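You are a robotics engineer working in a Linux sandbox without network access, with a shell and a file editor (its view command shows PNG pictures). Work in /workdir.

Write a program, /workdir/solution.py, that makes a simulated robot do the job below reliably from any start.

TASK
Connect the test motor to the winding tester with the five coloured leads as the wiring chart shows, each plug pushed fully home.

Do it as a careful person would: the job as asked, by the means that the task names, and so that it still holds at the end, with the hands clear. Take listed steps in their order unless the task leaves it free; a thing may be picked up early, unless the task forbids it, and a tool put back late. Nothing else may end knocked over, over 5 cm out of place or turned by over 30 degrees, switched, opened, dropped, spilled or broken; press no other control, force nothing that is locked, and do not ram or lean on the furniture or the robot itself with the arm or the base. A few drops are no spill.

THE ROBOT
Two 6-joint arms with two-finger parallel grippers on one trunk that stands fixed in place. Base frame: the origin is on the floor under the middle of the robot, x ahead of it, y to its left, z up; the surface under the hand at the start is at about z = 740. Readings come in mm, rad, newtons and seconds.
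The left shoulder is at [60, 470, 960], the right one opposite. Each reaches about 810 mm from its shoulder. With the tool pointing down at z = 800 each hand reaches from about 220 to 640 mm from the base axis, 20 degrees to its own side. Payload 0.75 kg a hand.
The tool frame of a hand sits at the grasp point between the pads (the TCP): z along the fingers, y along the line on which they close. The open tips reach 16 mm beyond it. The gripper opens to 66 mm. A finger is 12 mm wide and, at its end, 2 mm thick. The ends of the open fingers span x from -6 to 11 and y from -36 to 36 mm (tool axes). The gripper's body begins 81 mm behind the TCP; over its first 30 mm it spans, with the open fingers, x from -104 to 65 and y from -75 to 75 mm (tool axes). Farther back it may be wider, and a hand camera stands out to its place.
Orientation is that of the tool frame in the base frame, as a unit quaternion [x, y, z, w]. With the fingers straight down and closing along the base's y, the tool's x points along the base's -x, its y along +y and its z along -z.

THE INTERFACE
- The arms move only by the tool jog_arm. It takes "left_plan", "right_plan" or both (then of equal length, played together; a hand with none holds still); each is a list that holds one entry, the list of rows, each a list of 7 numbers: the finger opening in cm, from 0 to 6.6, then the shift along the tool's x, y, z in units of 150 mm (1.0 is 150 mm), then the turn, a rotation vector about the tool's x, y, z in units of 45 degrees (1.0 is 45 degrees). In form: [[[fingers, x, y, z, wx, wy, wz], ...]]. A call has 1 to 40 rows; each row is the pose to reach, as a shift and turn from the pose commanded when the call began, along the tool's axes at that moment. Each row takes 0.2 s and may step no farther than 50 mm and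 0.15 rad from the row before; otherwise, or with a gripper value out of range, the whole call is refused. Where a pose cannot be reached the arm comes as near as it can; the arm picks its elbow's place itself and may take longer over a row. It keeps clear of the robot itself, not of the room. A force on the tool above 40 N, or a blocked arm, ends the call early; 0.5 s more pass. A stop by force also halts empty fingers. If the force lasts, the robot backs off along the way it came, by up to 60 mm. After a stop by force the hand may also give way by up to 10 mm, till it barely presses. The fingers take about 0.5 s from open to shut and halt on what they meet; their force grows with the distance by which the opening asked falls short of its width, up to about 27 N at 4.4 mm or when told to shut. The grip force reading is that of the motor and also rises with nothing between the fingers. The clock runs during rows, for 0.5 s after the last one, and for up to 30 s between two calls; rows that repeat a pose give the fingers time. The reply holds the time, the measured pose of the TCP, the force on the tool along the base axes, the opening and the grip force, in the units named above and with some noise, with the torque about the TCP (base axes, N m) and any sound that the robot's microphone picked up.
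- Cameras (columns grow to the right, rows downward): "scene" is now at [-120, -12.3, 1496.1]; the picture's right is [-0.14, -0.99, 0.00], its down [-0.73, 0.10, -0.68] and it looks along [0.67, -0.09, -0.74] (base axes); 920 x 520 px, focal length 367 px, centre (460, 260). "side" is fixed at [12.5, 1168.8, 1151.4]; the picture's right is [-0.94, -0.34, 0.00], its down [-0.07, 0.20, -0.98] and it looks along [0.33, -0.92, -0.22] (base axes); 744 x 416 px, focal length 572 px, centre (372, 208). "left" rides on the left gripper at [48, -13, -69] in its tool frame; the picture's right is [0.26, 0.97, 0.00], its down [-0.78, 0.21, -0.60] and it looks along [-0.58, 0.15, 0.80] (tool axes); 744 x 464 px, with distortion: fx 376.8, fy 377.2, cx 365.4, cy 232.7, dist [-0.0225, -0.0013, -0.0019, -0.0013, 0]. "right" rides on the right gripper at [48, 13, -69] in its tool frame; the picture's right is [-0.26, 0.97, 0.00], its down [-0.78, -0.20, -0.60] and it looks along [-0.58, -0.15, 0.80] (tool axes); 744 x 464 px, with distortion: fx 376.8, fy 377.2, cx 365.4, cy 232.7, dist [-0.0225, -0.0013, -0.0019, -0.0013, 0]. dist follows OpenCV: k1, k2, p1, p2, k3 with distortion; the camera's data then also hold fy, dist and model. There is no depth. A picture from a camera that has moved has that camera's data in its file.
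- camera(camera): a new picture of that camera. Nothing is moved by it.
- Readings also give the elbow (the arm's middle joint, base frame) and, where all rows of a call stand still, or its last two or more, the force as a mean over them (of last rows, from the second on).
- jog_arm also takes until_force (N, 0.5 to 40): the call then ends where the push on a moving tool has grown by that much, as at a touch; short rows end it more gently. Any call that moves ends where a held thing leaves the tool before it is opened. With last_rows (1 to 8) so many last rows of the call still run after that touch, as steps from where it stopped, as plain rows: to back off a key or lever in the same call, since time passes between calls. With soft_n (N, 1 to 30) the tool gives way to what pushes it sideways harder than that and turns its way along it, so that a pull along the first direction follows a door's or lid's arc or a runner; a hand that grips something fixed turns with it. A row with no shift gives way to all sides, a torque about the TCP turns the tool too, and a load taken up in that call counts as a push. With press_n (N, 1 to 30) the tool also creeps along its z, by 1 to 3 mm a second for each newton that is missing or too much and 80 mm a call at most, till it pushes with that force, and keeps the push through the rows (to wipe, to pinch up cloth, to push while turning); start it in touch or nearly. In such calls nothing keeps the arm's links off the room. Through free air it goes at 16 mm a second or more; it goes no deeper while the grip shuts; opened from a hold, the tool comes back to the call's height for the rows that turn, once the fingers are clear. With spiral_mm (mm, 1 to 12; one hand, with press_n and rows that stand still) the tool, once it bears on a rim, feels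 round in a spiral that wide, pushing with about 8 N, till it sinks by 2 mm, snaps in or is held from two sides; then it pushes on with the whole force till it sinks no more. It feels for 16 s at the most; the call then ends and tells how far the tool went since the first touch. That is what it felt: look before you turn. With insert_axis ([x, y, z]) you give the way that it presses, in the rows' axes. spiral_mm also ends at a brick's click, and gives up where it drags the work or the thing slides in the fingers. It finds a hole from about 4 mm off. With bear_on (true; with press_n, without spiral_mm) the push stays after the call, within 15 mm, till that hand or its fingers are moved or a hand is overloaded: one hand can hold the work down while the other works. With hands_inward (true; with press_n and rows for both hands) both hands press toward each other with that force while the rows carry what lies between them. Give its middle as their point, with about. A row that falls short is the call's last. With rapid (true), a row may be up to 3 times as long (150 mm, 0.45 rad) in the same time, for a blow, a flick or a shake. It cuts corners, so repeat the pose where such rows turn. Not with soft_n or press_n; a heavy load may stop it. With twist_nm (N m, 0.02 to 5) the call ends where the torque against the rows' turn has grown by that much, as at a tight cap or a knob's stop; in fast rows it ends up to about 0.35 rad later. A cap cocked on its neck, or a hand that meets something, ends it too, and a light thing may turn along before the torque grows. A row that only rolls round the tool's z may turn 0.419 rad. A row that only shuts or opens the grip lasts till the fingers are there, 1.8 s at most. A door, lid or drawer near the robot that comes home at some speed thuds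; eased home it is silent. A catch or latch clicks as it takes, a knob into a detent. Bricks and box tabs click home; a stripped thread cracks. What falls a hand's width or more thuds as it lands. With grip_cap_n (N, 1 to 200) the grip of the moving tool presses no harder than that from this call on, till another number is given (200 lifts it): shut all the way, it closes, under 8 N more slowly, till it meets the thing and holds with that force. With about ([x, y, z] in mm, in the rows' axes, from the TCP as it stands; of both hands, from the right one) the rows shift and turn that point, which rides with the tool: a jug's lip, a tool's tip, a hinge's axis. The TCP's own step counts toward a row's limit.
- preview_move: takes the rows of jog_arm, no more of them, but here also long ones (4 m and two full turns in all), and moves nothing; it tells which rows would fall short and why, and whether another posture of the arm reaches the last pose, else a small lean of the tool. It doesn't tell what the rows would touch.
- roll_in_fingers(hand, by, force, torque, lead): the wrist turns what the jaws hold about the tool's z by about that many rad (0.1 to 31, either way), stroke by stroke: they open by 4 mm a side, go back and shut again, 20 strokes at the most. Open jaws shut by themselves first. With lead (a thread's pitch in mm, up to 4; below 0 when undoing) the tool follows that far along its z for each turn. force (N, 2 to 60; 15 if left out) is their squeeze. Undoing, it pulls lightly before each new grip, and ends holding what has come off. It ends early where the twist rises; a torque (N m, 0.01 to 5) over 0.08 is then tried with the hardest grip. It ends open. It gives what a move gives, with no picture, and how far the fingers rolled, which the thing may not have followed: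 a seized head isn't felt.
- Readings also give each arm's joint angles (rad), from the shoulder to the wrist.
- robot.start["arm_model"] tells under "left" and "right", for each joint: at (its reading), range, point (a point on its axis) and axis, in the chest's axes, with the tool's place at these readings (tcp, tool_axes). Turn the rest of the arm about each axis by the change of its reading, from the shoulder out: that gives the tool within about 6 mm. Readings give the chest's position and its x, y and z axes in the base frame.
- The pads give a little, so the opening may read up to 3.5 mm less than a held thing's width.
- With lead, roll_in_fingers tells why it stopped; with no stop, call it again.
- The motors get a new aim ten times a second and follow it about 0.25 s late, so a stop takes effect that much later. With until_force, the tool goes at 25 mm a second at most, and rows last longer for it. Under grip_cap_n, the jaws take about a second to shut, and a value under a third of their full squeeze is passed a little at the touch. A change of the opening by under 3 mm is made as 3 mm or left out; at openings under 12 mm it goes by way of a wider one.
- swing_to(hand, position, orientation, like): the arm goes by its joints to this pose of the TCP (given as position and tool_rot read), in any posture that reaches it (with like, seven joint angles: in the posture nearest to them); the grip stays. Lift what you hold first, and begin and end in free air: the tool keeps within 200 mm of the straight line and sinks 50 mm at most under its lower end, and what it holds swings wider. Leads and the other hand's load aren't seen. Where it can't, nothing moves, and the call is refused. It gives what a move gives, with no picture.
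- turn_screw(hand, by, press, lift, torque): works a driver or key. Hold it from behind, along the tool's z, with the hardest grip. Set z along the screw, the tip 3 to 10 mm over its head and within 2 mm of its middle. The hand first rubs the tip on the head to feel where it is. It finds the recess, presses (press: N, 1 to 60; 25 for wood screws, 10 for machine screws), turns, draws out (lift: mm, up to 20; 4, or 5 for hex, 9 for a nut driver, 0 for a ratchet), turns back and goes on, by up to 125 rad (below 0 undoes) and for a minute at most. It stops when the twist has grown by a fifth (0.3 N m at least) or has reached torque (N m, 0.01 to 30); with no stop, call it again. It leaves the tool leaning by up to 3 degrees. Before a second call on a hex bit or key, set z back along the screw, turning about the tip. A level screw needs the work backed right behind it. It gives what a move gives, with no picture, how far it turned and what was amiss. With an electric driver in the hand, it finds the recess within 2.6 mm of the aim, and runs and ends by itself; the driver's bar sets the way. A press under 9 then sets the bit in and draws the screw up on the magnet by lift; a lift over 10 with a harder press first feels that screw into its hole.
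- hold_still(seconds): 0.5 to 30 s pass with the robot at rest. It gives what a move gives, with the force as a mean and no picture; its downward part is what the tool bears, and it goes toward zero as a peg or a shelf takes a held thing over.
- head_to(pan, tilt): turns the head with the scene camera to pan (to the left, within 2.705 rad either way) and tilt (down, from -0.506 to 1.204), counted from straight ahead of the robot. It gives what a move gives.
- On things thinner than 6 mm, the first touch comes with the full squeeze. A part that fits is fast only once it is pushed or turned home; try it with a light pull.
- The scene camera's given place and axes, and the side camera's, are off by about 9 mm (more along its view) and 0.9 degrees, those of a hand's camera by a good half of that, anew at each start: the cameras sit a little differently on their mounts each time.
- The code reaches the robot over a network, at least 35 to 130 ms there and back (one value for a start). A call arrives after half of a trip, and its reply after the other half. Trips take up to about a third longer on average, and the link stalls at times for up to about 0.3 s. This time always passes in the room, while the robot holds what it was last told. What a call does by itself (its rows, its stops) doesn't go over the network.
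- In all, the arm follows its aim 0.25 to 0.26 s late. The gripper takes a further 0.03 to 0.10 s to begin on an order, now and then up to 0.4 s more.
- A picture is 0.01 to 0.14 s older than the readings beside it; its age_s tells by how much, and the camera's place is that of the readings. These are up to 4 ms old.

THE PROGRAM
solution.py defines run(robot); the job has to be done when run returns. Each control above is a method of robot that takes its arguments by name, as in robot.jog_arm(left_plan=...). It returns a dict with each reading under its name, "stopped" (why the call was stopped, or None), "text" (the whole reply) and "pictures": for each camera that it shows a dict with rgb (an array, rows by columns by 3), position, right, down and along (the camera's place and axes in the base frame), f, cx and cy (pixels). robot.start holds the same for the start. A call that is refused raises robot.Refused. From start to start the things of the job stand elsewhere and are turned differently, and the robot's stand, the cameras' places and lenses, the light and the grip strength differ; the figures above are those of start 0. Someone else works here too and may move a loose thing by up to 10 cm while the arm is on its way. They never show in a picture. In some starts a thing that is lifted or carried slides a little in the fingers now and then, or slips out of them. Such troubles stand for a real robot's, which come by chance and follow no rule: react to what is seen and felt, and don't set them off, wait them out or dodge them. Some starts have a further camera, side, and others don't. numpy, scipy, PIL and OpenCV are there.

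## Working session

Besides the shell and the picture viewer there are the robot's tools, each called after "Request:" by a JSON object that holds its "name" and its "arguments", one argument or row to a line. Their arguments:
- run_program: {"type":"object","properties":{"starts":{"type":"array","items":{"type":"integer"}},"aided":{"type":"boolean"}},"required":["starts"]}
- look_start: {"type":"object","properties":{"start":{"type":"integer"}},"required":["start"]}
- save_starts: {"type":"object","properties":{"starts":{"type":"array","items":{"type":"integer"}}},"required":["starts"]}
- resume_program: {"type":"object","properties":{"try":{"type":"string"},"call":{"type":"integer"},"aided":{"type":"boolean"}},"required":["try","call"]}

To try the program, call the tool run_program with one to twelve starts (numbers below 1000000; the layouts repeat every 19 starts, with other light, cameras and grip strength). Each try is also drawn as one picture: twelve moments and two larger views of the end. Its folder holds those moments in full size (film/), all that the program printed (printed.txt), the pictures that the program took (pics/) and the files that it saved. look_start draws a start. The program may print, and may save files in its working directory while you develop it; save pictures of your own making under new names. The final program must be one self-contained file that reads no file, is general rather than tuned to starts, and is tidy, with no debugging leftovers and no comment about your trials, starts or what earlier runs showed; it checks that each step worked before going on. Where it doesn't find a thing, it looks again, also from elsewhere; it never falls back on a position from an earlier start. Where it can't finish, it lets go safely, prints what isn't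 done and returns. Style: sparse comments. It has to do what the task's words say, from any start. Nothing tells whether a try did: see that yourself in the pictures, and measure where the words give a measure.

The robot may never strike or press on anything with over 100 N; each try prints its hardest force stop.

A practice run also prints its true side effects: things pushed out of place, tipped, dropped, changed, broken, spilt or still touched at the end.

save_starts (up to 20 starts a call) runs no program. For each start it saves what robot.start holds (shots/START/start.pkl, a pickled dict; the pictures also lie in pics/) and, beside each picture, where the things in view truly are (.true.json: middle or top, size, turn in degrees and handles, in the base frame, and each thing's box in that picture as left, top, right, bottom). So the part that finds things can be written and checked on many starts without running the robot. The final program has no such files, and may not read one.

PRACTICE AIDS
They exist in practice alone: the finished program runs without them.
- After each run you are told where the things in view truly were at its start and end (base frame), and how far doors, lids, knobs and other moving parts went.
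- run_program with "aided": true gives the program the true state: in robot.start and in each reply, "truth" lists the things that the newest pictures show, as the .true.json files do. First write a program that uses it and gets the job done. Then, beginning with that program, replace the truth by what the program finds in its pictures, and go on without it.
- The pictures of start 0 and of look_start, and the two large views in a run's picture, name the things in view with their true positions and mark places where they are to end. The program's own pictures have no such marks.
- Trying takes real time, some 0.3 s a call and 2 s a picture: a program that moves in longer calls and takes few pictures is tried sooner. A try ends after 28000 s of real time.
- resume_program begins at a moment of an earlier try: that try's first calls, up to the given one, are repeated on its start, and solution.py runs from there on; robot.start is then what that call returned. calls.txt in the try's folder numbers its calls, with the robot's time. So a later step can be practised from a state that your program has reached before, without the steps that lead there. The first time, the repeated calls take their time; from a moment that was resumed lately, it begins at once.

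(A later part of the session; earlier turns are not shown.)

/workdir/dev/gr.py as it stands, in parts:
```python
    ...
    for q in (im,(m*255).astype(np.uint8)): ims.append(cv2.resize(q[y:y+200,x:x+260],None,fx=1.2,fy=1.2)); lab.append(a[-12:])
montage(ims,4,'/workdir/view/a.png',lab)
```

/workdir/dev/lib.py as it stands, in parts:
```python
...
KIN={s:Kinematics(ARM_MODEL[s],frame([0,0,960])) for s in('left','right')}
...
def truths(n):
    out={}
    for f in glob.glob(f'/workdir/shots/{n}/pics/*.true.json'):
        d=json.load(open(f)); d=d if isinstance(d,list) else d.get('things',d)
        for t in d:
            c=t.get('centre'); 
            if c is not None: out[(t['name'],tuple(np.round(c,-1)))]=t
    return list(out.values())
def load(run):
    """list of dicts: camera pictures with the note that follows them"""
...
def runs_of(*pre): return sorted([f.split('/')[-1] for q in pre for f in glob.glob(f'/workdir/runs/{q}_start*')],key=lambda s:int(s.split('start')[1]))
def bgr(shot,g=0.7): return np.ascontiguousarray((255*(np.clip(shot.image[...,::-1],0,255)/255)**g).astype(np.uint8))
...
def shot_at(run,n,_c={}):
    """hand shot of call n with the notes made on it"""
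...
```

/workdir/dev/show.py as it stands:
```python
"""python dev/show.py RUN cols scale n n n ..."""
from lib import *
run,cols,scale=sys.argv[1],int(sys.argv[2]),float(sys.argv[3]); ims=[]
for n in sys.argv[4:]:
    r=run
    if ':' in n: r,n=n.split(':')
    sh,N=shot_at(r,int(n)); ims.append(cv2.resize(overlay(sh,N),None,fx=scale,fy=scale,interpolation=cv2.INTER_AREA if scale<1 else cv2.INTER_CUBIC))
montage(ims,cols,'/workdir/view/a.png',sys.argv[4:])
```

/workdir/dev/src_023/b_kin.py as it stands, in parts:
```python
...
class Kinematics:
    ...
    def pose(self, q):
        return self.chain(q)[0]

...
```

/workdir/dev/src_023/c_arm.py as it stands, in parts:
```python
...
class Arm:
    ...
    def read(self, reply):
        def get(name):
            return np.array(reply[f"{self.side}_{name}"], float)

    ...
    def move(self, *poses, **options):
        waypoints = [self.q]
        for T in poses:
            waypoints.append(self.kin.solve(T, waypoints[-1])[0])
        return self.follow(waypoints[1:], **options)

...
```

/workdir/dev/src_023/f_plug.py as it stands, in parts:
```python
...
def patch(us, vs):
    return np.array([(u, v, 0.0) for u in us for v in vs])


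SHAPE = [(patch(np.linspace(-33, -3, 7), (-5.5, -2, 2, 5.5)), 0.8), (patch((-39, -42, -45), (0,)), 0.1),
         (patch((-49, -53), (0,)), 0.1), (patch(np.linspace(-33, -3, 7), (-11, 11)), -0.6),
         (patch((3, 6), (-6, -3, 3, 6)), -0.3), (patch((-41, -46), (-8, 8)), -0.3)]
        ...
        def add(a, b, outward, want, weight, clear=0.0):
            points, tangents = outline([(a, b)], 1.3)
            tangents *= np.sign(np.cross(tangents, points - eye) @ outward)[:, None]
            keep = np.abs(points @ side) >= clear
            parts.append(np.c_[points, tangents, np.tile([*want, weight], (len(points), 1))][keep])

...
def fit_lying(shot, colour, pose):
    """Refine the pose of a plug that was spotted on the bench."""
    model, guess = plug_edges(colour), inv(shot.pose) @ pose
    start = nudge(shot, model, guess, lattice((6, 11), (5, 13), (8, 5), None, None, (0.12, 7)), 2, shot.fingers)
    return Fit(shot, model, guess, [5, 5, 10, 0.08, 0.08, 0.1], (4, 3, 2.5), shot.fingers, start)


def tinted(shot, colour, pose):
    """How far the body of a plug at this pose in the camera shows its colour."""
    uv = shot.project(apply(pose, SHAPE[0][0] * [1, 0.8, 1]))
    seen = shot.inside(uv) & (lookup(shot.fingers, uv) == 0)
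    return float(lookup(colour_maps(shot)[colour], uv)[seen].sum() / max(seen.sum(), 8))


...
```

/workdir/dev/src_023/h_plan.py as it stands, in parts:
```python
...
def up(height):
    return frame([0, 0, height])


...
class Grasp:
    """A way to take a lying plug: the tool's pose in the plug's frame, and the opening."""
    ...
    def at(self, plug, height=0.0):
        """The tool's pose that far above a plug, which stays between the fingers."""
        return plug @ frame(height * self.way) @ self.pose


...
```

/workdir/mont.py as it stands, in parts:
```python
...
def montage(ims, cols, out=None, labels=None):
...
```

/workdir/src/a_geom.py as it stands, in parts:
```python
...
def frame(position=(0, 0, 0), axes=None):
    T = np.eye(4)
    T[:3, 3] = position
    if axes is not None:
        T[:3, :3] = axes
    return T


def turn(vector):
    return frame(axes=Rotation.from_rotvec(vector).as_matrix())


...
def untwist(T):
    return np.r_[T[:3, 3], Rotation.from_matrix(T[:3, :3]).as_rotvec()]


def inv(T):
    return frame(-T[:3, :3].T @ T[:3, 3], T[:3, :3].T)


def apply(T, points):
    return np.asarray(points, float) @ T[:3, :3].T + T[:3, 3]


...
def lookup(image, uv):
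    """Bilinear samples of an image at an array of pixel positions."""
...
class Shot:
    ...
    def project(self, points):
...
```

```bash
cd /workdir; python dev/brief.py 024_start2 024_start6 | cut -c1-230 | head -60
```

```text
== 024_start2
26 l black>T shift@28 MISS@34 <34 l trouble the black plug is not where it was>
38 r black>PTC shift@40 MISS@61 <61 r trouble the black plug is not where it was laid>
64 l blue>L3 |4 SNAP F9 lag29 n6 out-0.44
109 r blue>W shift@111 |5 |12 |8 SNAP F9 lag32 n6 out0.11
213 l red>L1 |5 SNAP F7 lag19 n5 out-0.18
260 r red>U room[14.5 22.] |5 SNAP F9 lag39 n6 out0.12
307 l green>E |4 |7 |10 |7 |10 |8 <432 l trouble the green plug did not go into E>
442 r green>PE |4 |10 SNAP F9 lag35 n9 out-0.06
517 l yellow>L2 <529 l trouble something kept the fingers from the yellow plug>
532 r yellow>V |13 SNAP F11 lag53 n11 out0.01
606 l black>T shift@616 <619 l trouble the black plug is not where it was>
622 r black>PTC MISS@630 <670 r trouble a place is out of reach>
673 l green>E <684 l trouble something kept the fingers from the green plug>
687 l yellow>L2 <699 l trouble something kept the fingers from the yellow plug>
702 l black>T MISS@708 room[13.5 22.] shift@718 MISS@723 <723 l trouble the black plug is not where it was>
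726 r black>PTC <726 r trouble a place is out of reach>
729 l green>E <738 l trouble something kept the fingers from the green plug>
741 l yellow>L2 <753 l trouble something kept the fingers from the yellow plug>
756 l black>T MISS@766 MISS@772 MISS@778 MISS@792 MISS@806 <806 l trouble the black plug cannot be found>
809 r black>PTC <809 r trouble a place is out of reach>
812 l green>E MISS@817 <817 l trouble the green plug is not where it was>
820 l yellow>L2 MISS@822 <834 l trouble the yellow plug cannot be found>
838 l black>T <854 l trouble the black plug cannot be found>
859 r black>PTC <859 r trouble a place is out of reach>
862 l green>E <876 l trouble the green plug cannot be found>
881 l yellow>L2 <897 l trouble the yellow plug cannot be found>
902 l black>T <915 l trouble the black plug cannot be found>
920 r black>PTC <920 r trouble a place is out of reach>
923 l green>E <937 l trouble the green plug cannot be found>
942 l yellow>L2 <954 l trouble the yellow plug cannot be found>
959 l blue>L3 VIEW0.00/0@961 <961 l trouble the tester is not where it was>
966 l red>L1 VIEW0.00/0@971 VIEW0.00/0@978 VIEW0.00/0@983 VIEW0.00/0@988
Not done: yellow to tester L2, blue to tester L3, black to tester T, black to motor PTC, green to tester E
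== 024_start6
24 l black>T room[22. 15.5] MISS@29 <29 l trouble the black plug is not where it was>
32 r black>PTC shift@34 MISS@55 <55 r trouble the black plug is not where it was laid>
58 l blue>L3 room[10.5 22.] <60 l trouble the black lead is in the way of the blue plug>
63 r blue>W |4 SNAP F7 lag22 n5 out0.50
106 l red>L1 |4 SNAP F7 lag22 n5 out-0.39
149 r red>U |5 SNAP F7 lag26 n6 out0.25
199 l green>E <thud None@223> |4 |9 |10 SNAP F9 lag36 n7 out-0.44
288 r green>PE |11 SNAP F9 lag29 n6 out0.09
348 l yellow>L2 MISS@350 <362 l trouble the yellow plug cannot be found>
365 r yellow>V MISS@367 <379 r trouble the yellow plug cannot be found>
382 l black>T shift@388 MISS@391 <391 l trouble the black plug is not where it was>
394 r black>PTC |4 SNAP F7 lag19 n5 out0.23
441 l blue>L3 shift@443 <472 l trouble the blue plug has slid in the fingers>
482 l yellow>L2 <494 l trouble the yellow plug cannot be found>
497 r yellow>V <509 r trouble the yellow plug cannot be found>
512 l black>T shift@518 MISS@540 <540 l trouble the black plug is not where it was laid>
543 l blue>L3 |5 SNAP F7 lag24 n7 out-0.55
592 l yellow>L2 <604 l trouble the yellow plug cannot be found>
607 r yellow>V <619 r trouble the yellow plug cannot be found>
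622 l black>T room[9.5 22.] shift@628 <641 l lost black> <641 l trouble the black plug is not in the fingers>
649 l yellow>L2 <661 l trouble the yellow plug cannot be found>
664 r yellow>V <676 r trouble the yellow plug cannot be found>
679 l black>T shift@681 MISS@686 <686 l trouble the black plug is not where it was>
689 l yellow>L2 <701 l trouble the yellow plug cannot be found>
704 r yellow>V <716 r trouble the yellow plug cannot be found>
```

```bash
cd /workdir/dev && python - <<'E'
from lib import *
for run in('024_start2','023_start2'):
    st,L=pickle.load(open(f'/workdir/runs/{run}/log.pkl','rb')); last={}
    for e in L:
        if e[0]=='note' and e[3].get('mount') is not None:
            s=e[3]; m=untwist(s['mount'])
            if s['side'] not in last or abs(last[s['side']]-m).max()>0.01: print(run,e[1],s['side'],m[:3].round(1),np.degrees(m[3:]).round(1),'gap %.0f'%s['gap'])
            last[s['side']]=m
E
grep -E "^(28|31|33|34|40|61) " ../runs/024_start2/notes.txt | cut -c1-150; grep -E "^(24|29|55|391) " ../runs/024_start6/notes.txt | cut -c1-150; python show.py 024_start2 3 0.62 28 32 34 61 961 024_start6:24 024_start6:29 024_start6:55 024_start6:391
```

```text
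024_start2 5 left [ 37.1 -11.5 -59.7] [-30.9 -24.5  72.4] gap 66
024_start2 7 left [ 37.2 -11.3 -59.7] [-31.  -24.6  72.4] gap 66
024_start2 11 right [ 41.8  10.5 -60.5] [-25.9 -33.5 101. ] gap 66
024_start2 13 right [ 41.8  10.4 -60.4] [-25.9 -33.5 100.9] gap 66
024_start2 28 left [ 37.3 -11.5 -59.5] [-31.1 -24.6  72.4] gap 66
023_start2 5 left [ 37.1 -11.5 -59.7] [-30.9 -24.5  72.4] gap 66
023_start2 7 left [ 37.3 -11.4 -59.6] [-31.1 -24.6  72.4] gap 66
023_start2 9 right [ 41.8  10.4 -60.5] [-25.9 -33.5 101. ] gap 66
023_start2 11 right [ 41.7  10.5 -60.5] [-25.8 -33.4 101. ] gap 66
023_start2 21 right [ 41.9  10.5 -60.5] [-26.  -33.5 101. ] gap 66
023_start2 24 left [ 37.3 -11.4 -59.6] [-31.1 -24.7  72.4] gap 66
023_start2 90 right [ 41.9  10.2 -60.4] [-26.1 -33.4 100.9] gap 66
28 l sight black score 0.91 plug [502. 326. 747.] 90 0.69/100
28 l ground [22. 22.] gap_to 0.00
28 l shift plug [501. 330. 742.] 88 place [515. 321. 742.] 30 grasp [-15.   7.  13.] 180
34 l sight black score 0.34 plug [498. 341. 744.] 89 None
34 l trouble the black plug is not where it was
40 r sight black score 0.89 plug [ 486. -320.  747.] -96 0.71/104
40 r ground [22. 22.] gap_to 0.00
40 r shift plug [ 472. -319.  741.] -95 place [ 485. -314.  741.] -50 grasp [-15.   0.  10.] 0
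61 r sight black score 0.37 plug [ 485. -315.  746.] -50 None
61 r trouble the black plug is not where it was laid
24 l job black T set()
29 l sight black score 0.34 plug [456. 301. 750.] 94 None
29 l trouble the black plug is not where it was
55 r sight black score 0.00 plug [ 489. -373.  744.] -72 None
55 r trouble the black plug is not where it was laid
391 l sight black score 0.00 plug [456. 300. 751.] 94 None
391 l trouble the black plug is not where it wasTraceback (most recent call last):
  File "/workdir/dev/show.py", line 7, in <module>
    sh,N=shot_at(r,int(n)); ims.append(cv2.resize(overlay(sh,N),None,fx=scale,fy=scale,interpolation=cv2.INTER_AREA if scale<1 else cv2.INTER_CUBIC))
         ~~~~~~~^^^^^^^^^^
  File "/workdir/dev/lib.py", line 64, in shot_at
    cams=[e for e in L if e[0]=='camera']; k=[e[1] for e in cams].index(n); cam=cams[k][2]['camera']
                                             ~~~~~~~~~~~~~~~~~~~~~~~~~~^^^
ValueError: 24 is not in list
```

View /workdir/view/a.png

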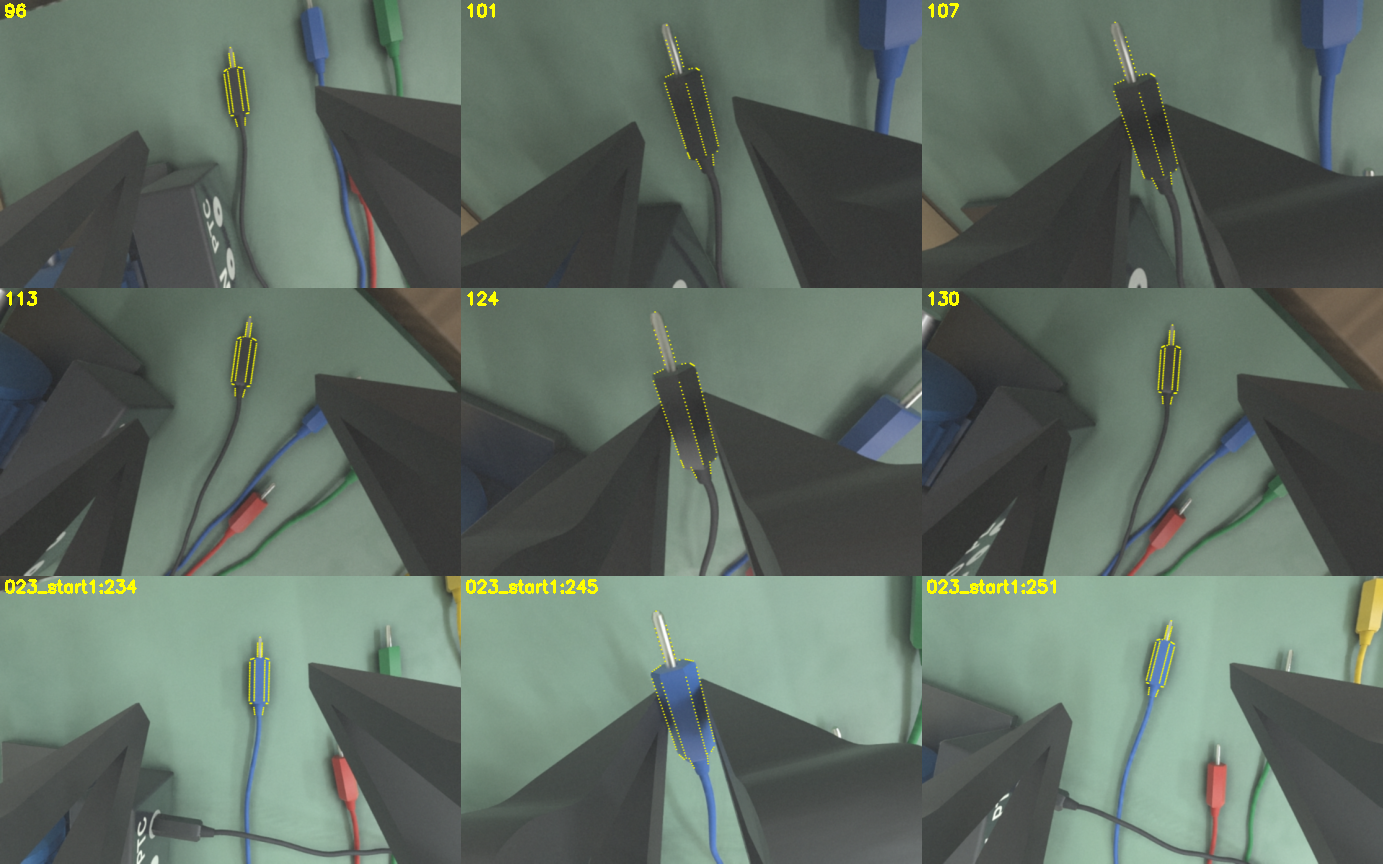

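```bash
cd /workdir/dev && python - <<'E'
s=open('show.py').read()
s=s.replace("    sh,N=shot_at(r,int(n))","    L=pickle.load(open(f'/workdir/runs/{r}/log.pkl','rb'))[1]; n=min((e[1] for e in L if e[0]=='camera'),key=lambda k:abs(k-int(n))); lab.append(str(n))\n    sh,N=shot_at(r,int(n))").replace("ims=[]","ims=[]; lab=[]").replace("'/workdir/view/a.png',sys.argv[4:]","'/workdir/view/a.png',lab")
open('show.py','w').write(s)
E
python show.py 024_start2 3 0.6 34 61 961 024_start6:29 024_start6:55 024_start6:391
```

```text
(no output)
```

View /workdir/view/a.png

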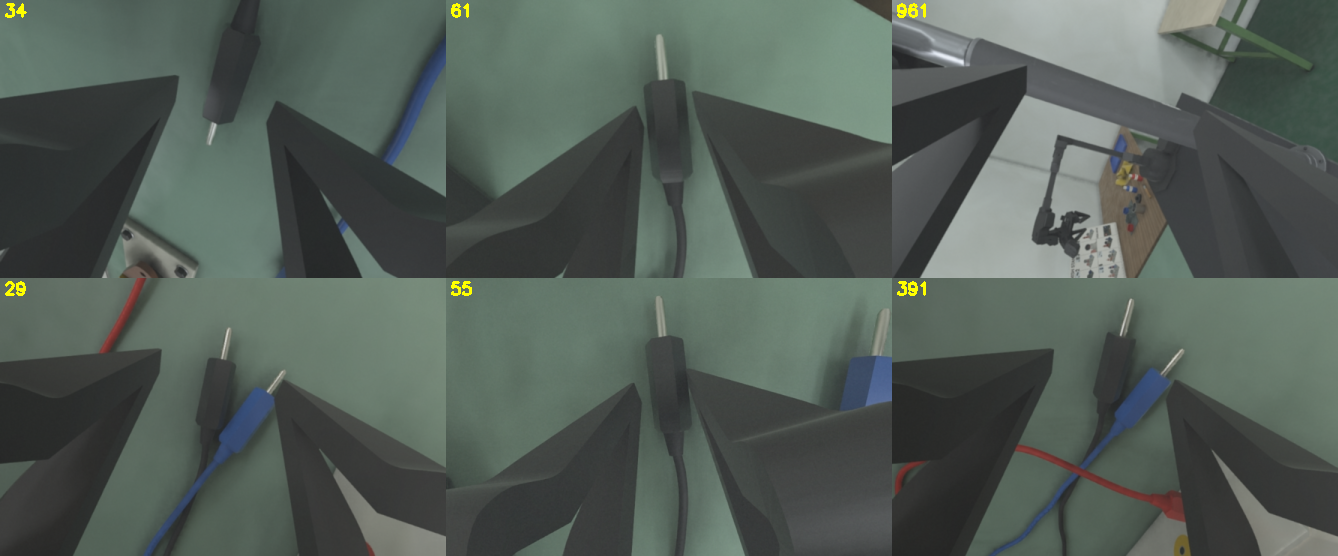

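```bash
cd /workdir/dev && cat > a4.py <<'E'
from lib import *
run,side=sys.argv[1],sys.argv[2]; lo,hi=int(sys.argv[3]),int(sys.argv[4]); every=int(sys.argv[5]) if len(sys.argv)>5 else 1
st,L=pickle.load(open(f'/workdir/runs/{run}/log.pkl','rb')); np.set_printoptions(suppress=True,linewidth=200); k=0; seen=set()
for e in L:
    if lo<=e[1]<=hi and e[0]=='note' and e[3]['side']==side and e[1] not in seen:
        s=e[3]; k+=1; seen.add(e[1])
        if k%every==0: print(e[1],e[2],'q',s['q'].round(2),'lag',((s['aim']-s['q'])*1000).round().astype(int),'sag',(s['sag']*1000).round().astype(int))
E
python a4.py 024_start2 left 0 990 7 | cut -c1-150; python - <<'E'
import pickle,collections,re
st,L=pickle.load(open('/workdir/runs/024_start2/log.pkl','rb'))
print(collections.Counter(tuple(sorted(k for k in e[3] if not k.startswith(('left','right')))) for e in L if e[0]=='jog_arm'))
E
sed -n '26,40p' ../runs/024_start2/calls.txt | cut -c1-200
```

```text
28 sight q [ 0.59  0.76  1.15 -0.45  1.57 -0.91] lag [  5  -2 -25  -3   1   5] sag [  0 -13 -12  -2   1   1]
73 down q [ 0.43  0.64  1.84 -0.59  1.01 -0.69] lag [ -4  -5 -16  -5   3   1] sag [  0 -15 -11  -3   1   1]
87 feel q [ 0.75  0.65  1.68 -0.87  0.53 -1.57] lag [ -5  -9 -18  12  -3 -13] sag [  1 -19  -8  -1   0  -1]
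95 feel q [ 0.73  0.67  1.64 -0.82  0.54 -1.65] lag [ -1  -8 -14 -12   0  14] sag [  1 -20  -6  -2   0   0]
102 press q [ 0.7   0.7   1.59 -0.79  0.54 -1.7 ] lag [-42 -16 -22   1   4  -9] sag [  1 -20  -6  -2   0   0]
222 down q [ 0.4   0.47  2.23 -0.68  0.84 -0.53] lag [  5  -6 -11  -7   0  10] sag [  0 -15  -7  -2   1   1]
236 feel q [ 0.64  0.56  1.88 -0.98  0.48 -1.58] lag [ -5  -6 -17  -2  -1  -2] sag [  0 -13 -12  -3   1   2]
245 press q [ 0.62  0.57  1.84 -0.94  0.49 -1.63] lag [ -3  -5 -16 -14   0  10] sag [  0 -14 -12  -3   1   1]
252 feel q [ 0.59  0.59  1.8  -0.9   0.48 -1.7 ] lag [-24 -14 -21   5   5 -11] sag [  0 -14 -12  -3   1   1]
314 sight q [ 0.57  0.41  2.31 -0.59  0.87 -0.45] lag [-1  0 -1 -4  3  6] sag [ 2 -6 -8 -3  1  4]
328 feel q [ 0.86  0.83  1.32 -0.71  0.74 -1.68] lag [ -2  -7 -23  -6   3   1] sag [  0 -19 -16  -3   0   0]
337 press q [ 0.84  0.85  1.28 -0.64  0.75 -1.76] lag [-14 -11 -16 -12  -5   1] sag [  1 -20 -14  -3   1   0]
348 press q [ 0.84  0.84  1.29 -0.66  0.74 -1.74] lag [ -4 -10 -20   7   5 -15] sag [  0 -23  -9  -4   0   0]
355 feel q [ 0.84  0.85  1.28 -0.66  0.74 -1.75] lag [-25 -17 -21  -1   5  -8] sag [  0 -23  -9  -4   0   0]
369 press q [ 0.84  0.84  1.29 -0.65  0.74 -1.76] lag [ -5  -9 -23  10   6 -15] sag [  1 -24  -9  -3   0   0]
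376 feel q [ 0.84  0.85  1.28 -0.64  0.74 -1.77] lag [-26 -16 -20   0   1  -9] sag [  1 -24  -9  -3   0   0]
387 feel q [ 0.84  0.85  1.28 -0.65  0.74 -1.76] lag [ -6  -9 -20 -10   1  -2] sag [  0 -24 -11  -3   0  -1]
398 feel q [ 0.84  0.83  1.29 -0.65  0.74 -1.76] lag [ -1  -9 -19  -8   4   4] sag [  2 -23 -11  -3   1  -1]
408 feel q [ 0.84  0.84  1.27 -0.63  0.75 -1.78] lag [ -5 -10 -17  -8  -2  -1] sag [  2 -23 -11  -4   1   0]
419 feel q [ 0.84  0.84  1.29 -0.66  0.73 -1.75] lag [ -5  -9 -17  -5  -4  -5] sag [  0 -24  -7  -4   0   0]
427 feel q [ 0.84  0.85  1.28 -0.67  0.74 -1.74] lag [-26 -16 -15  -3  -5 -10] sag [  0 -24  -7  -4   0   0]
517 job q [ 0.52 -0.01  1.66 -0.49  1.77 -1.09] lag [ -3 -22 -23  -4   8  -3] sag [  0 -12 -14  -3   1   0]
529 down q [ 0.97  0.43  2.18 -0.39  1.04 -0.38] lag [  -5  150   13  -31 -108   58] sag [ -2  36   4  -6 -12   6]
619 sight q [ 0.61  0.5   1.79 -0.24  0.66 -1.19] lag [-11 109  35 -71 -98  71] sag [ -2  82  44 -21 -95  52]
684 down q [ 0.63  0.47  2.27 -0.51  0.86 -0.42] lag [-15 173 -15 -85 -94 103] sag [  -4  136    8  -37 -102   70]
698 down q [ 1.07  0.28  2.31 -0.52  0.99 -0.54] lag [  31  550    0 -120 -295  239] sag [   9  332   24  -41 -140   95]
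712 survey q [ 0.81  0.17  1.67 -0.48  1.99 -0.92] lag [  17  282  242   30 -279  191] sag [   6  247   67  -19 -267  160]
731 sight q [ 0.73 -0.07  2.33 -0.36  1.37 -0.67] lag [   7  485  140 -113 -375  238] sag [  -5  596   75  -79 -279  159]
748 sight q [ 1.08  0.27  2.3  -0.52  1.08 -0.58] lag [  43  707   35 -158 -498  361] sag [  33  617   21 -114 -324  231]
760 survey q [ 0.77  0.39  1.17 -0.56  2.07 -0.92] lag [ -87  320  597   43 -553  335] sag [ -99  280  639  -80 -486  300]
774 survey q [ 0.56  0.45  1.28 -0.34  1.74 -1.02] lag [-369  235  715 -307 -666  264] sag [-350    7  882 -163 -700  325]
788 survey q [ 1.21  0.08  1.41 -0.49  1.52 -2.16] lag [-170  370  766 -260 -725  597] sag [-221  596  462 -235 -770  442]
802 survey q [ 0.96  0.04  1.47 -0.4   1.54 -2.22] lag [ -16  374  663 -350 -685  770] sag [ -89  620  326 -259 -711  576]
822 sight q [-0.03  0.66  0.69 -2.47  0.96  0.28] lag [4344 2826 2095 3181 -642  314] sag [4102 2563 2847 1474 -836  939]
838 job q [ 1.89 -0.44  1.6  -2.86  1.12  0.16] lag [ 3263  3479  6513  6390    14 -1144] sag [2578 3674 6494 4400 -443 -266]
862 job q [ 2.66 -0.93  2.5  -3.02  0.56 -0.98] lag [-11372   7873   1536   8991   1023   -790] sag [-10939   8312   1112   6668    168   -693]
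881 job q [ 3.06 -0.79  2.82 -2.81  0.89 -1.06] lag [-21896  14534  -7911  11154   1792   -641] sag [-23154  14901  -7208   9209   1170   -614]
902 job q [ 2.31 -0.48  2.69 -3.06  0.79 -0.96] lag [-34098  19044 -12546  13059   3318   -168] sag [-33734  19258 -13049  11264   2489    -78]
923 job q [ 2.35 -0.36  2.26 -2.15  1.62 -3.06] lag [-41561  23885 -21075  14570   3489   2784] sag [-41187  23800 -20944  13161   3381   1108]
942 job q [ 3.06 -0.51  1.86 -1.97  1.54 -2.42] lag [-52704  26309 -23209  15809   3718   3943] sag [-52068  26548 -23104  14567   3557   2827]
959 job q [ 3.06 -0.32  1.87 -1.51  1.18 -3.03] lag [-61286  28699 -25217  16269   4563   6005] sag [-60650  28540 -25160  15332   4057   4225]
981 scene q [ 3.06 -0.31  1.89 -1.49  1.16 -3.06] lag [-71753  30382 -26114  16860   4721   7413] sag [-70482  30228 -25993  15965   4167   5639]
Counter({('chest axes', 'chest position', 'clock', 'head pan, tilt', 'stopped'): 613, ('chest axes', 'chest position', 'clock', 'head pan, tilt', 'heard', 'stopped'): 6})
26 35.7 s jog_arm
27 38.8 s jog_arm
28 38.9 s camera
29 44.1 s jog_arm
30 46.2 s jog_arm
31 47.4 s jog_arm
32 47.4 s camera
33 48.9 s jog_arm
34 49.0 s camera
35 50.3 s jog_arm
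36 52.1 s jog_arm
37 56.8 s jog_arm
38 58.7 s jog_arm
39 60.9 s jog_arm
40 61.0 s camera
```

```bash
cd /workdir/dev && python - <<'E'
from lib import *
st,L=pickle.load(open('/workdir/runs/024_start2/log.pkl','rb'))
np.set_printoptions(suppress=True,linewidth=200)
for e in L:
    if 516<=e[1]<=531 and e[0]=='jog_arm' and 'left_plan' in e[2]:
        r=e[3]; print(e[1],len(e[2]['left_plan'][0]),np.round(r['left_position']),np.round(r['left_joint angles'],2),np.round(r['left_wrist_force']),r['stopped'],'t%.1f'%r['clock'])
    if 516<=e[1]<=531 and e[0]=='note' and e[3]['side']=='left': s=e[3]; print('    ',e[2],'aim',KIN['left'].pose(s['aim'])[:3,3].round(),s['aim'].round(2))
print(KIN['left'].limits.round(2).tolist())
E
grep -E "^(519|52[0-9]) " ../runs/024_start2/notes.txt | cut -c1-130; python show.py 024_start2 3 0.6 519 522 524
```

```text
     job aim [ 370.  402. 1082.] [ 0.51 -0.03  1.64 -0.5   1.78 -1.09]
518 8 [268. 272. 873.] [ 0.97  0.26  0.    2.   -0.31  1.36 -0.46] [-0. -0.  0.] None t519.1
     sight aim [268. 272. 873.] [ 0.97  0.26  2.   -0.31  1.36 -0.46]
     ground aim [268. 272. 873.] [ 0.97  0.26  2.   -0.31  1.36 -0.46]
520 1 [256. 300. 861.] [ 0.97  0.21  0.    2.14 -0.35  1.27 -0.47] [ 3. -3. -1.] None t520.6
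521 3 [253. 304. 784.] [ 0.97  0.42  0.    2.18 -0.39  1.04 -0.38] [ 0. -1.  1.] None t521.8
     sight aim [254. 305. 784.] [ 0.96  0.42  2.18 -0.39  1.04 -0.38]
523 1 [252. 304. 782.] [ 0.97  0.42  0.    2.18 -0.39  1.04 -0.38] [-0. -0.  1.] None t522.8
     sight aim [252. 307. 769.] [ 0.96  0.46  2.19 -0.4   0.99 -0.35]
525 3 [252. 304. 782.] [ 0.97  0.43  0.    2.18 -0.39  1.04 -0.38] [-0. -1.  0.] None t524.4
526 2 [252. 304. 782.] [ 0.97  0.43  0.    2.18 -0.39  1.04 -0.38] [-1.  0.  0.] None t525.2
     down aim [248. 313. 751.] [ 0.96  0.52  2.2  -0.41  0.95 -0.33]
527 2 [252. 305. 782.] [ 0.97  0.43  0.    2.18 -0.39  1.04 -0.38] [-1. -0.  1.] None t526.0
     down aim [244. 319. 738.] [ 0.96  0.57  2.2  -0.42  0.94 -0.32]
528 1 [252. 305. 782.] [ 0.97  0.43  0.    2.18 -0.39  1.04 -0.38] [-0.  1.  0.] None t526.9
     down aim [244. 319. 736.] [ 0.96  0.57  2.2  -0.42  0.93 -0.32]
529 1 [252. 305. 782.] [ 0.97  0.43  0.    2.18 -0.39  1.04 -0.38] [-0.  0.  2.] None t527.7
     down aim [244. 319. 735.] [ 0.96  0.58  2.19 -0.42  0.93 -0.32]
     trouble aim [244. 319. 735.] [ 0.96  0.58  2.19 -0.42  0.93 -0.32]
530 3 [252. 305. 782.] [ 0.97  0.43  0.    2.18 -0.39  1.04 -0.38] [0. 0. 1.] None t528.9
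531 6 [257. 300. 916.] [ 0.97  0.09  0.    2.08 -0.34  1.44 -0.53] [-0.  1. -2.] None t530.7
[[-3.05, 3.05], [-1.82, 1.22], [0.03, 3.11], [-3.05, 3.05], [-1.83, 2.2], [-3.05, 3.05]]
519 l sight yellow score 1.00 plug [267. 322. 747.] 90 0.93/137
519 l ground [22. 22.] gap_to 144.80
522 l sight yellow score 0.99 plug [255. 323. 739.] 87 0.89/131
524 l sight yellow score 0.99 plug [253. 326. 742.] 87 0.80/118
526 l down [-0.5 -1.  30.7] F [-1.  0.  0.]
527 l down [-0.4 -1.  30.6] F [-1. -0.  1.]
528 l down [-0.4 -1.  30.6] F [-0.  1.  0.]
529 l down [-0.4 -1.  30.6] F [-0.  0.  2.]
529 l trouble something kept the fingers from the yellow plug
```

View /workdir/view/a.png

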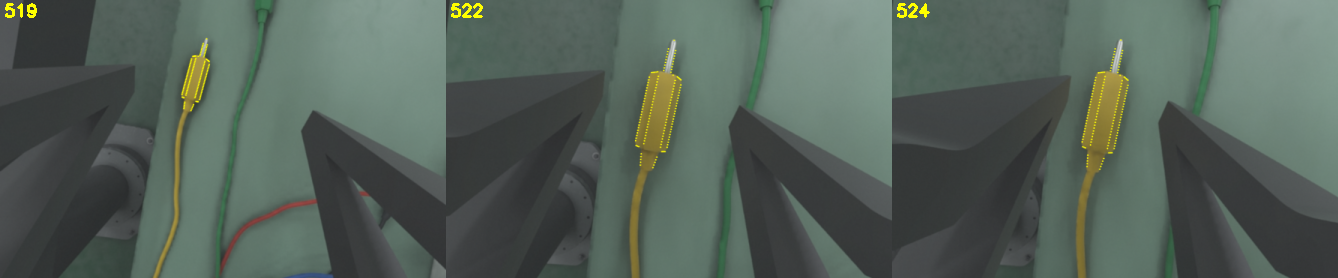

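```bash
cd /workdir && cat > dev/p1.py <<'E'
def probe(robot,hands,N):
    h=hands[0]; A=h.arm
    def rows(T):
        x=untwist(inv(A.kin.pose(A.aim))@T); return [[[3.6,*(x[:3]/150).tolist(),*(x[3:]/(np.pi/4)).tolist()]]]
    P=A.kin.pose(A.aim)
    r=robot.preview_move(left_plan=rows(up(-35)@P)); print({k:v for k,v in r.items() if k not in('pictures',)})
    plug=h.lying['yellow']
    for dx,dy,yaw,lean in((0,0,0,8),(0,0,0,20),(0,0,-20,32),(0,0,20,32),(20,0,0,32),(40,0,0,32),(0,30,0,32),(0,-30,0,32),(0,60,0,32)):
        T=Grasp(lean=np.radians(lean)).at(frame([dx,dy,0])@plug@turn([0,0,np.radians(yaw)]))
        print(dx,dy,yaw,lean,robot.preview_move(left_plan=rows(T))['text'][:230])
    A.move(up(-15)@A.pose); print(A.reply['text'])
E
python dev/res.py 024_start2 522 dev/p1.py
```

```text
state of call 522
```

Request:
{"name": "resume_program", "arguments": {
  "try": "024_start2",
  "call": 522
}}

```text
start 2: the program ran to its end; ended at 524 s after 12 calls; force stops 0; side effects: none; picture: runs/025_start2/film.png
truly, at the start (base frame, mm): red test lead middle [362.0, 147.0, 743.0]; red plug middle [343.0, 467.0, 747.0], turned 3.0 degrees; red plug middle [382.0, -173.0, 747.0], turned 3.0 degrees; yellow test lead middle [257.0, -1.0, 743.0]; yellow plug middle [257.0, 320.0, 747.0], turned 0.0 degrees; yellow plug middle [257.0, -321.0, 747.0], turned 0.0 degrees; blue test lead middle [437.0, 100.0, 743.0]; blue plug middle [429.0, 420.0, 747.0], turned 1.0 degrees; blue plug middle [445.0, -220.0, 747.0], turned 1.0 degrees; black test lead middle [483.0, 5.0, 743.0]; black plug middle [500.0, 325.0, 747.0], turned -3.0 degrees; black plug middle [466.0, -315.0, 747.0], turned -3.0 degrees; green test lead middle [317.0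, 110.0, 743.0]; green plug middle [306.0, 430.0, 747.0], turned 2.0 degrees; green plug middle [329.0, -210.0, 747.0], turned 2.0 degrees; winding tester middle [637.0, 184.0, 802.0], turned -85.0 degrees
truly, at the end (base frame, mm): red test lead middle [381.0, 92.0, 756.0]; red plug middle [531.0, 255.0, 782.0], turned -85.0 degrees; red plug middle [530.0, -92.0, 782.0], turned 83.0 degrees; yellow test lead middle [255.0, -1.0, 743.0]; yellow plug middle [257.0, 320.0, 747.0], turned -5.0 degrees; yellow plug middle [257.0, -321.0, 747.0], turned 0.0 degrees; blue test lead middle [381.0, 16.0, 755.0]; blue plug middle [538.0, 176.0, 782.0], turned -85.0 degrees; blue plug middle [520.0, -171.0, 782.0], turned 83.0 degrees; black test lead middle [422.0, -30.0, 747.0]; black plug middle [483.0, 250.0, 747.0], turned -22.0 degrees; black plug middle [521.0, -135.0, 747.0], turned -169.0 degrees; green test lead middle [351.0, 100.0, 752.0]; green plug middle [302.0, 409.0, 747.0], turned 3.0 degrees; green plug middle [525.0, -131.0, 782.0], turned 83.0 degrees; spacer sleeve middle [295.0, 555.0, 750.0], turned -90.0 degrees

0 0 0 8 left hand would fall short: row 1 (row 1: the arm would meet the robot's body; short by 31.0 mm and 0.367 rad; no clear posture reaches the last pose from here; it does with the tool turned by [0.017, 0.262, 0.035] rad about the b
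0 0 0 20 left hand would fall short: row 1 (row 1: the arm would meet the robot's body; short by 33.0 mm and 0.192 rad; no clear posture reaches the last pose from here; it does with the tool turned by [0.017, 0.244, 0.087] rad about the b
0 0 -20 32 left hand would fall short: row 1 (row 1: the arm would meet the robot's body; short by 36.0 mm and 0.332 rad; no clear posture reaches the last pose from here; it does with the tool turned by [0.175, 0.401, 0.279] rad about the b
0 0 20 32 every row is in reach
20 0 0 32 every row is in reach
40 0 0 32 every row is in reach
0 30 0 32 left hand would fall short: row 1 (row 1: the arm would meet the robot's body; short by 43.0 mm and 0.0 rad; no clear posture reaches the last pose from here; it does with the tool turned by [0.017, 0.227, 0.14] rad about the base
0 -30 0 32 left hand would fall short: row 1 (row 1: the arm would meet the robot's body; short by 47.0 mm and 0.0 rad; no clear posture reaches the last pose from here; it does with the tool turned by [0.017, 0.227, 0.14] rad about the base
0 60 0 32 left hand would fall short: row 1 (row 1: the arm would meet the robot's body; short by 66.0 mm and 0.0 rad; no clear posture reaches the last pose from here; it does with the tool turned by [0.017, 0.227, 0.14] rad about the base
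clock: 524.3
left_position: [252.2, 304.3, 782.2]
left_tool_rot: [0.698, 0.659, 0.201, -0.194]
left_wrist_force: [-0.2, 0.2, 1.2]
left_wrist_torque: [0.05, -0.01, 0.03]
left_finger_gap: 50.2
left_grip_force: 0.1
left_joint angles: [0.97, 0.424, 0.0, 2.182, -0.387, 1.038, -0.377]
left_elbow: [161.1, 322.8, 1209.0]
left hand out of reach, approached as far as the arm can: row 1 (row 1: the arm would meet the robot's body; short by 15.0 mm and 0.0 rad)
right_position: [368.8, -401.8, 1073.0]
right_tool_rot: [0.681, -0.68, 0.196, 0.189]
right_wrist_force: [1.8, 1.7, 0.4]
right_wrist_torque: [-0.01, 0.0, 0.06]
right_finger_gap: 65.7
right_grip_force: 0.1
right_joint angles: [0.513, -0.023, 0.0, 1.653, -0.49, 1.77, -1.094]
right_elbow: [105.9, -444.1, 1260.9]
left joints allow a turn about the tool's z of: [0.349, -3.316]
chest position: [-0.0, 0.3, 960.0]
chest axes: [[1.0, 0.0, 0.0], [0.0, 1.0, 0.0], [0.0, 0.0, 1.0]]
head pan, tilt: [0.019, 0.981]
```

```bash
cd /workdir/dev; ls ../runs/024_start6/film | head -20; python - <<'E'
from lib import *
st,L=pickle.load(open('/workdir/runs/024_start6/log.pkl','rb'))
for e in L:
    if 199<=e[1]<=226 and e[0]=='jog_arm': r=e[3]; print(e[1],np.round(r['left_position']),'t%.0f'%r['clock'],r.get('heard',''),end=' | ')
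a=cv2.imread('/workdir/shots/6/pics/000_scene.png')[150:420,200:720]
ims=[cv2.resize(a,(744,464))]
for n in (16,201,206,216,218):
    n=min((e[1] for e in L if e[0]=='camera'),key=lambda k:abs(k-n)); ims.append(bgr(shot_at('024_start6',n)[0],.8))
montage([cv2.resize(i,None,fx=.6,fy=.6,interpolation=cv2.INTER_AREA) for i in ims],3,'/workdir/view/a.png',['scene','16','201','206','216','218'])
E
```

```text
00_0s.png
01_29s.png
02_63s.png
03_97s.png
04_138s.png
05_196s.png
06_306s.png
07_419s.png
08_544s.png
09_635s.png
10_744s.png
11_849s.png
199 [ 373.  402. 1079.] t229  | 200 [302. 338. 875.] t232  | 202 [304. 360. 868.] t233  | 203 [305. 359. 795.] t234  | 205 [308. 357. 778.] t235  | 207 [309. 356. 777.] t237  | 208 [307. 359. 765.] t238  | 209 [306. 358. 760.] t239  | 210 [308. 357. 759.] t240  | 211 [309. 357. 759.] t241  | 212 [308. 359. 783.] t242  | 214 [310. 332. 894.] t244  | 215 [455.  75. 899.] t247  | 217 [472.  79. 829.] t249  | 219 [482.  74. 786.] t250  | 221 [487.  72. 787.] t252  | 223 [489.  71. 785.] t253 thud | 225 [490.  70. 786.] t254  | 
```

View /workdir/view/a.png

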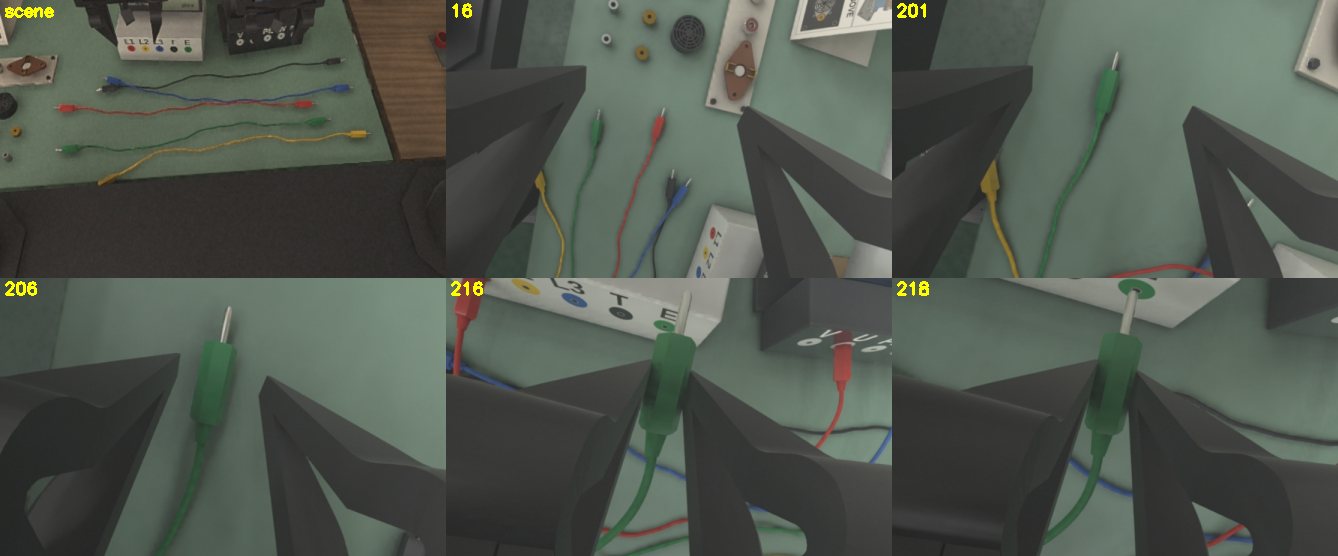

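```bash
cd /workdir/dev && python - <<'E'
from lib import *
ims=[cv2.imread(f'/workdir/runs/024_start6/film/{f}') for f in('05_196s.png','06_306s.png')]
print(ims[0].shape)
montage([cv2.resize(i,None,fx=680/i.shape[1],fy=680/i.shape[1],interpolation=cv2.INTER_AREA) for i in ims],2,'/workdir/view/a.png',['196','306'])
for n in range(19):
    T=truths(n); P=[(t['name'][:3],np.round(t['centre'][:2]).astype(int).tolist(),round(t['yaw'])) for t in T if 'plug' in t['name'] and t['centre'][0]<300]
    print(n,P)
E
```

```text
(400, 640, 3)
0 [('yel', [264, -362], -4)]
1 [('yel', [267, 263], 0), ('yel', [265, -378], 0)]
2 [('yel', [257, 320], 0), ('yel', [257, -321], 0)]
3 [('yel', [275, -225], -2), ('gre', [280, -306], -5)]
4 [('yel', [282, 266], 0), ('yel', [279, -375], 0)]
5 [('yel', [296, -317], 0)]
6 [('yel', [225, 260], 24), ('yel', [292, -370], -3)]
7 [('yel', [270, 202], 6), ('yel', [284, -428], -12), ('gre', [294, 306], -1), ('gre', [258, -321], -9)]
8 [('yel', [289, -259], -2), ('gre', [289, 513], -2)]
9 [('yel', [297, 291], -3), ('yel', [261, -349], -3)]
10 [('yel', [283, -379], 1), ('gre', [264, 381], 2)]
11 [('gre', [264, 326], 6)]
12 []
13 [('yel', [272, 399], -1), ('yel', [266, -242], -1)]
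14 [('yel', [282, 344], 0), ('gre', [266, -355], -4)]
15 [('yel', [257, 390], 3), ('yel', [291, -250], 3)]
16 [('yel', [278, 240], 0), ('yel', [280, -401], 0)]
17 [('red', [294, 386], 6), ('yel', [277, 299], -2), ('yel', [260, -342], -2)]
18 [('yel', [291, 410], -3), ('yel', [256, -230], -3)]
```

View /workdir/view/a.png

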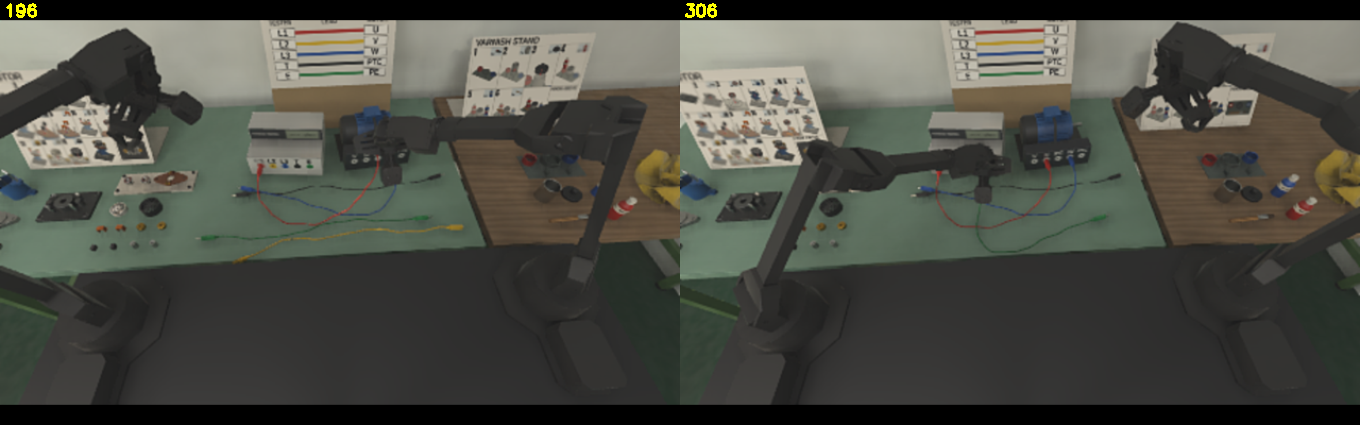

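```bash
cd /workdir/dev && cat > k1.py <<'E'
from lib import *
rows=[]
for run in runs_of('023')+runs_of('024'):
    st,L=pickle.load(open(f'/workdir/runs/{run}/log.pkl','rb'))
    ns=[e[1] for e in L if e[0]=='note' and e[2]=='sight' and e[3]['colour']=='black' and e[1]<700][:14]
    for n in ns:
        sh,N=shot_at(run,n); s=N['sight']
        f=fit_lying(sh,'black',s['plug']) if s['fit'] is None else None
        pose=f.pose if f else s['fit']['pose']; share=f.share if f else s['fit']['share']
        if share<0.45: continue
        logs=np.log(sh.image+5); tint=logs[...,::2]-logs[...,1:2]
        bench=(tint[...,0]<-0.07)&(tint[...,0]>-0.45)&(np.abs(tint[...,1]+0.12)<0.2)&(sh.fingers==0)&(logs[...,1]>np.log(60))
        bt=np.median(tint[bench],axis=0); lv=np.median(logs[...,1][bench])
        uv=sh.project(apply(pose,SHAPE[0][0]*[1,.8,1])); near=sh.project(apply(pose,patch((5,10,15),(-14,14))-[0,0,7]))
        rows.append((run[2:3]+run[9:],n,'MISS' if f else '',round(share,2),round(tinted(sh,'black',pose),2),bt.round(2),np.median(lookup(tint,uv)-bt,axis=0).round(2),int(np.exp(lv)),round(float(lv-np.median(lookup(logs[...,1],uv))),2),round(float(np.median(lookup(logs[...,1],near))-np.median(lookup(logs[...,1],uv))),2)))
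rows.sort(key=lambda r:r[4])
for r in rows[:22]+rows[22::9]: print(*r)
E
python k1.py
```

```text
44 544 MISS 0.72 0.22 [-0.18 -0.14] [0.15 0.12] 94 0.67 0.6
49 528 MISS 0.81 0.22 [-0.17 -0.13] [0.16 0.11] 140 1.0 0.96
46 55 MISS 0.78 0.33 [-0.21 -0.14] [0.16 0.12] 101 0.72 0.71
46 29 MISS 0.63 0.37 [-0.18 -0.13] [0.15 0.12] 97 0.78 0.8
42 61 MISS 0.79 0.41 [-0.23 -0.14] [0.17 0.12] 111 0.79 0.74
42 34 MISS 0.64 0.42 [-0.22 -0.1 ] [0.15 0.12] 93 0.79 0.8
32 30  0.71 0.48 [-0.22 -0.1 ] [0.15 0.12] 104 0.77 0.79
44 49  0.75 0.5 [-0.18 -0.12] [0.15 0.11] 106 0.84 0.85
30 46  0.77 0.53 [-0.16 -0.12] [0.14 0.1 ] 125 0.82 0.82
31 96  0.65 0.54 [-0.22 -0.13] [0.16 0.12] 135 0.81 0.68
32 47  0.78 0.54 [-0.22 -0.1 ] [0.16 0.11] 98 0.82 0.82
46 521  0.6 0.62 [-0.17 -0.14] [0.15 0.12] 89 0.69 0.44
46 523  0.67 0.63 [-0.17 -0.13] [0.15 0.12] 89 0.72 0.51
32 28  0.69 0.67 [-0.22 -0.1 ] [0.15 0.12] 105 0.79 0.78
30 44  0.68 0.71 [-0.17 -0.13] [0.14 0.1 ] 119 0.79 0.78
31 94  0.65 0.72 [-0.22 -0.13] [0.17 0.12] 142 0.79 0.63
42 32  0.75 0.72 [-0.22 -0.1 ] [0.15 0.12] 112 0.78 0.77
32 45  0.78 0.73 [-0.22 -0.1 ] [0.16 0.11] 121 0.8 0.79
31 46  0.88 0.74 [-0.17 -0.17] [0.16 0.12] 126 0.79 0.82
49 510  0.81 0.74 [-0.16 -0.13] [0.14 0.11] 119 0.74 0.73
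34 133  0.82 0.75 [-0.17 -0.13] [0.15 0.11] 114 0.76 0.65
42 45  0.61 0.75 [-0.22 -0.13] [0.16 0.12] 127 0.74 0.74
44 556  0.82 0.75 [-0.18 -0.14] [0.15 0.11] 105 0.67 0.55
30 96  0.62 0.82 [-0.17 -0.17] [0.15 0.1 ] 113 0.76 0.76
46 403  0.78 0.86 [-0.21 -0.14] [0.16 0.12] 110 0.7 0.61
44 528  0.79 0.91 [-0.18 -0.14] [0.15 0.11] 93 0.7 0.59
34 44  0.69 0.94 [-0.18 -0.13] [0.16 0.12] 104 0.75 0.78
31 41  0.73 0.97 [-0.17 -0.17] [0.15 0.11] 135 0.73 0.72
32 92  0.63 0.98 [-0.23 -0.13] [0.15 0.12] 137 0.8 0.75
44 91  0.66 0.99 [-0.18 -0.14] [0.14 0.12] 107 0.7 0.69
46 34  0.71 1.0 [-0.21 -0.13] [0.16 0.12] 116 0.72 0.7
```

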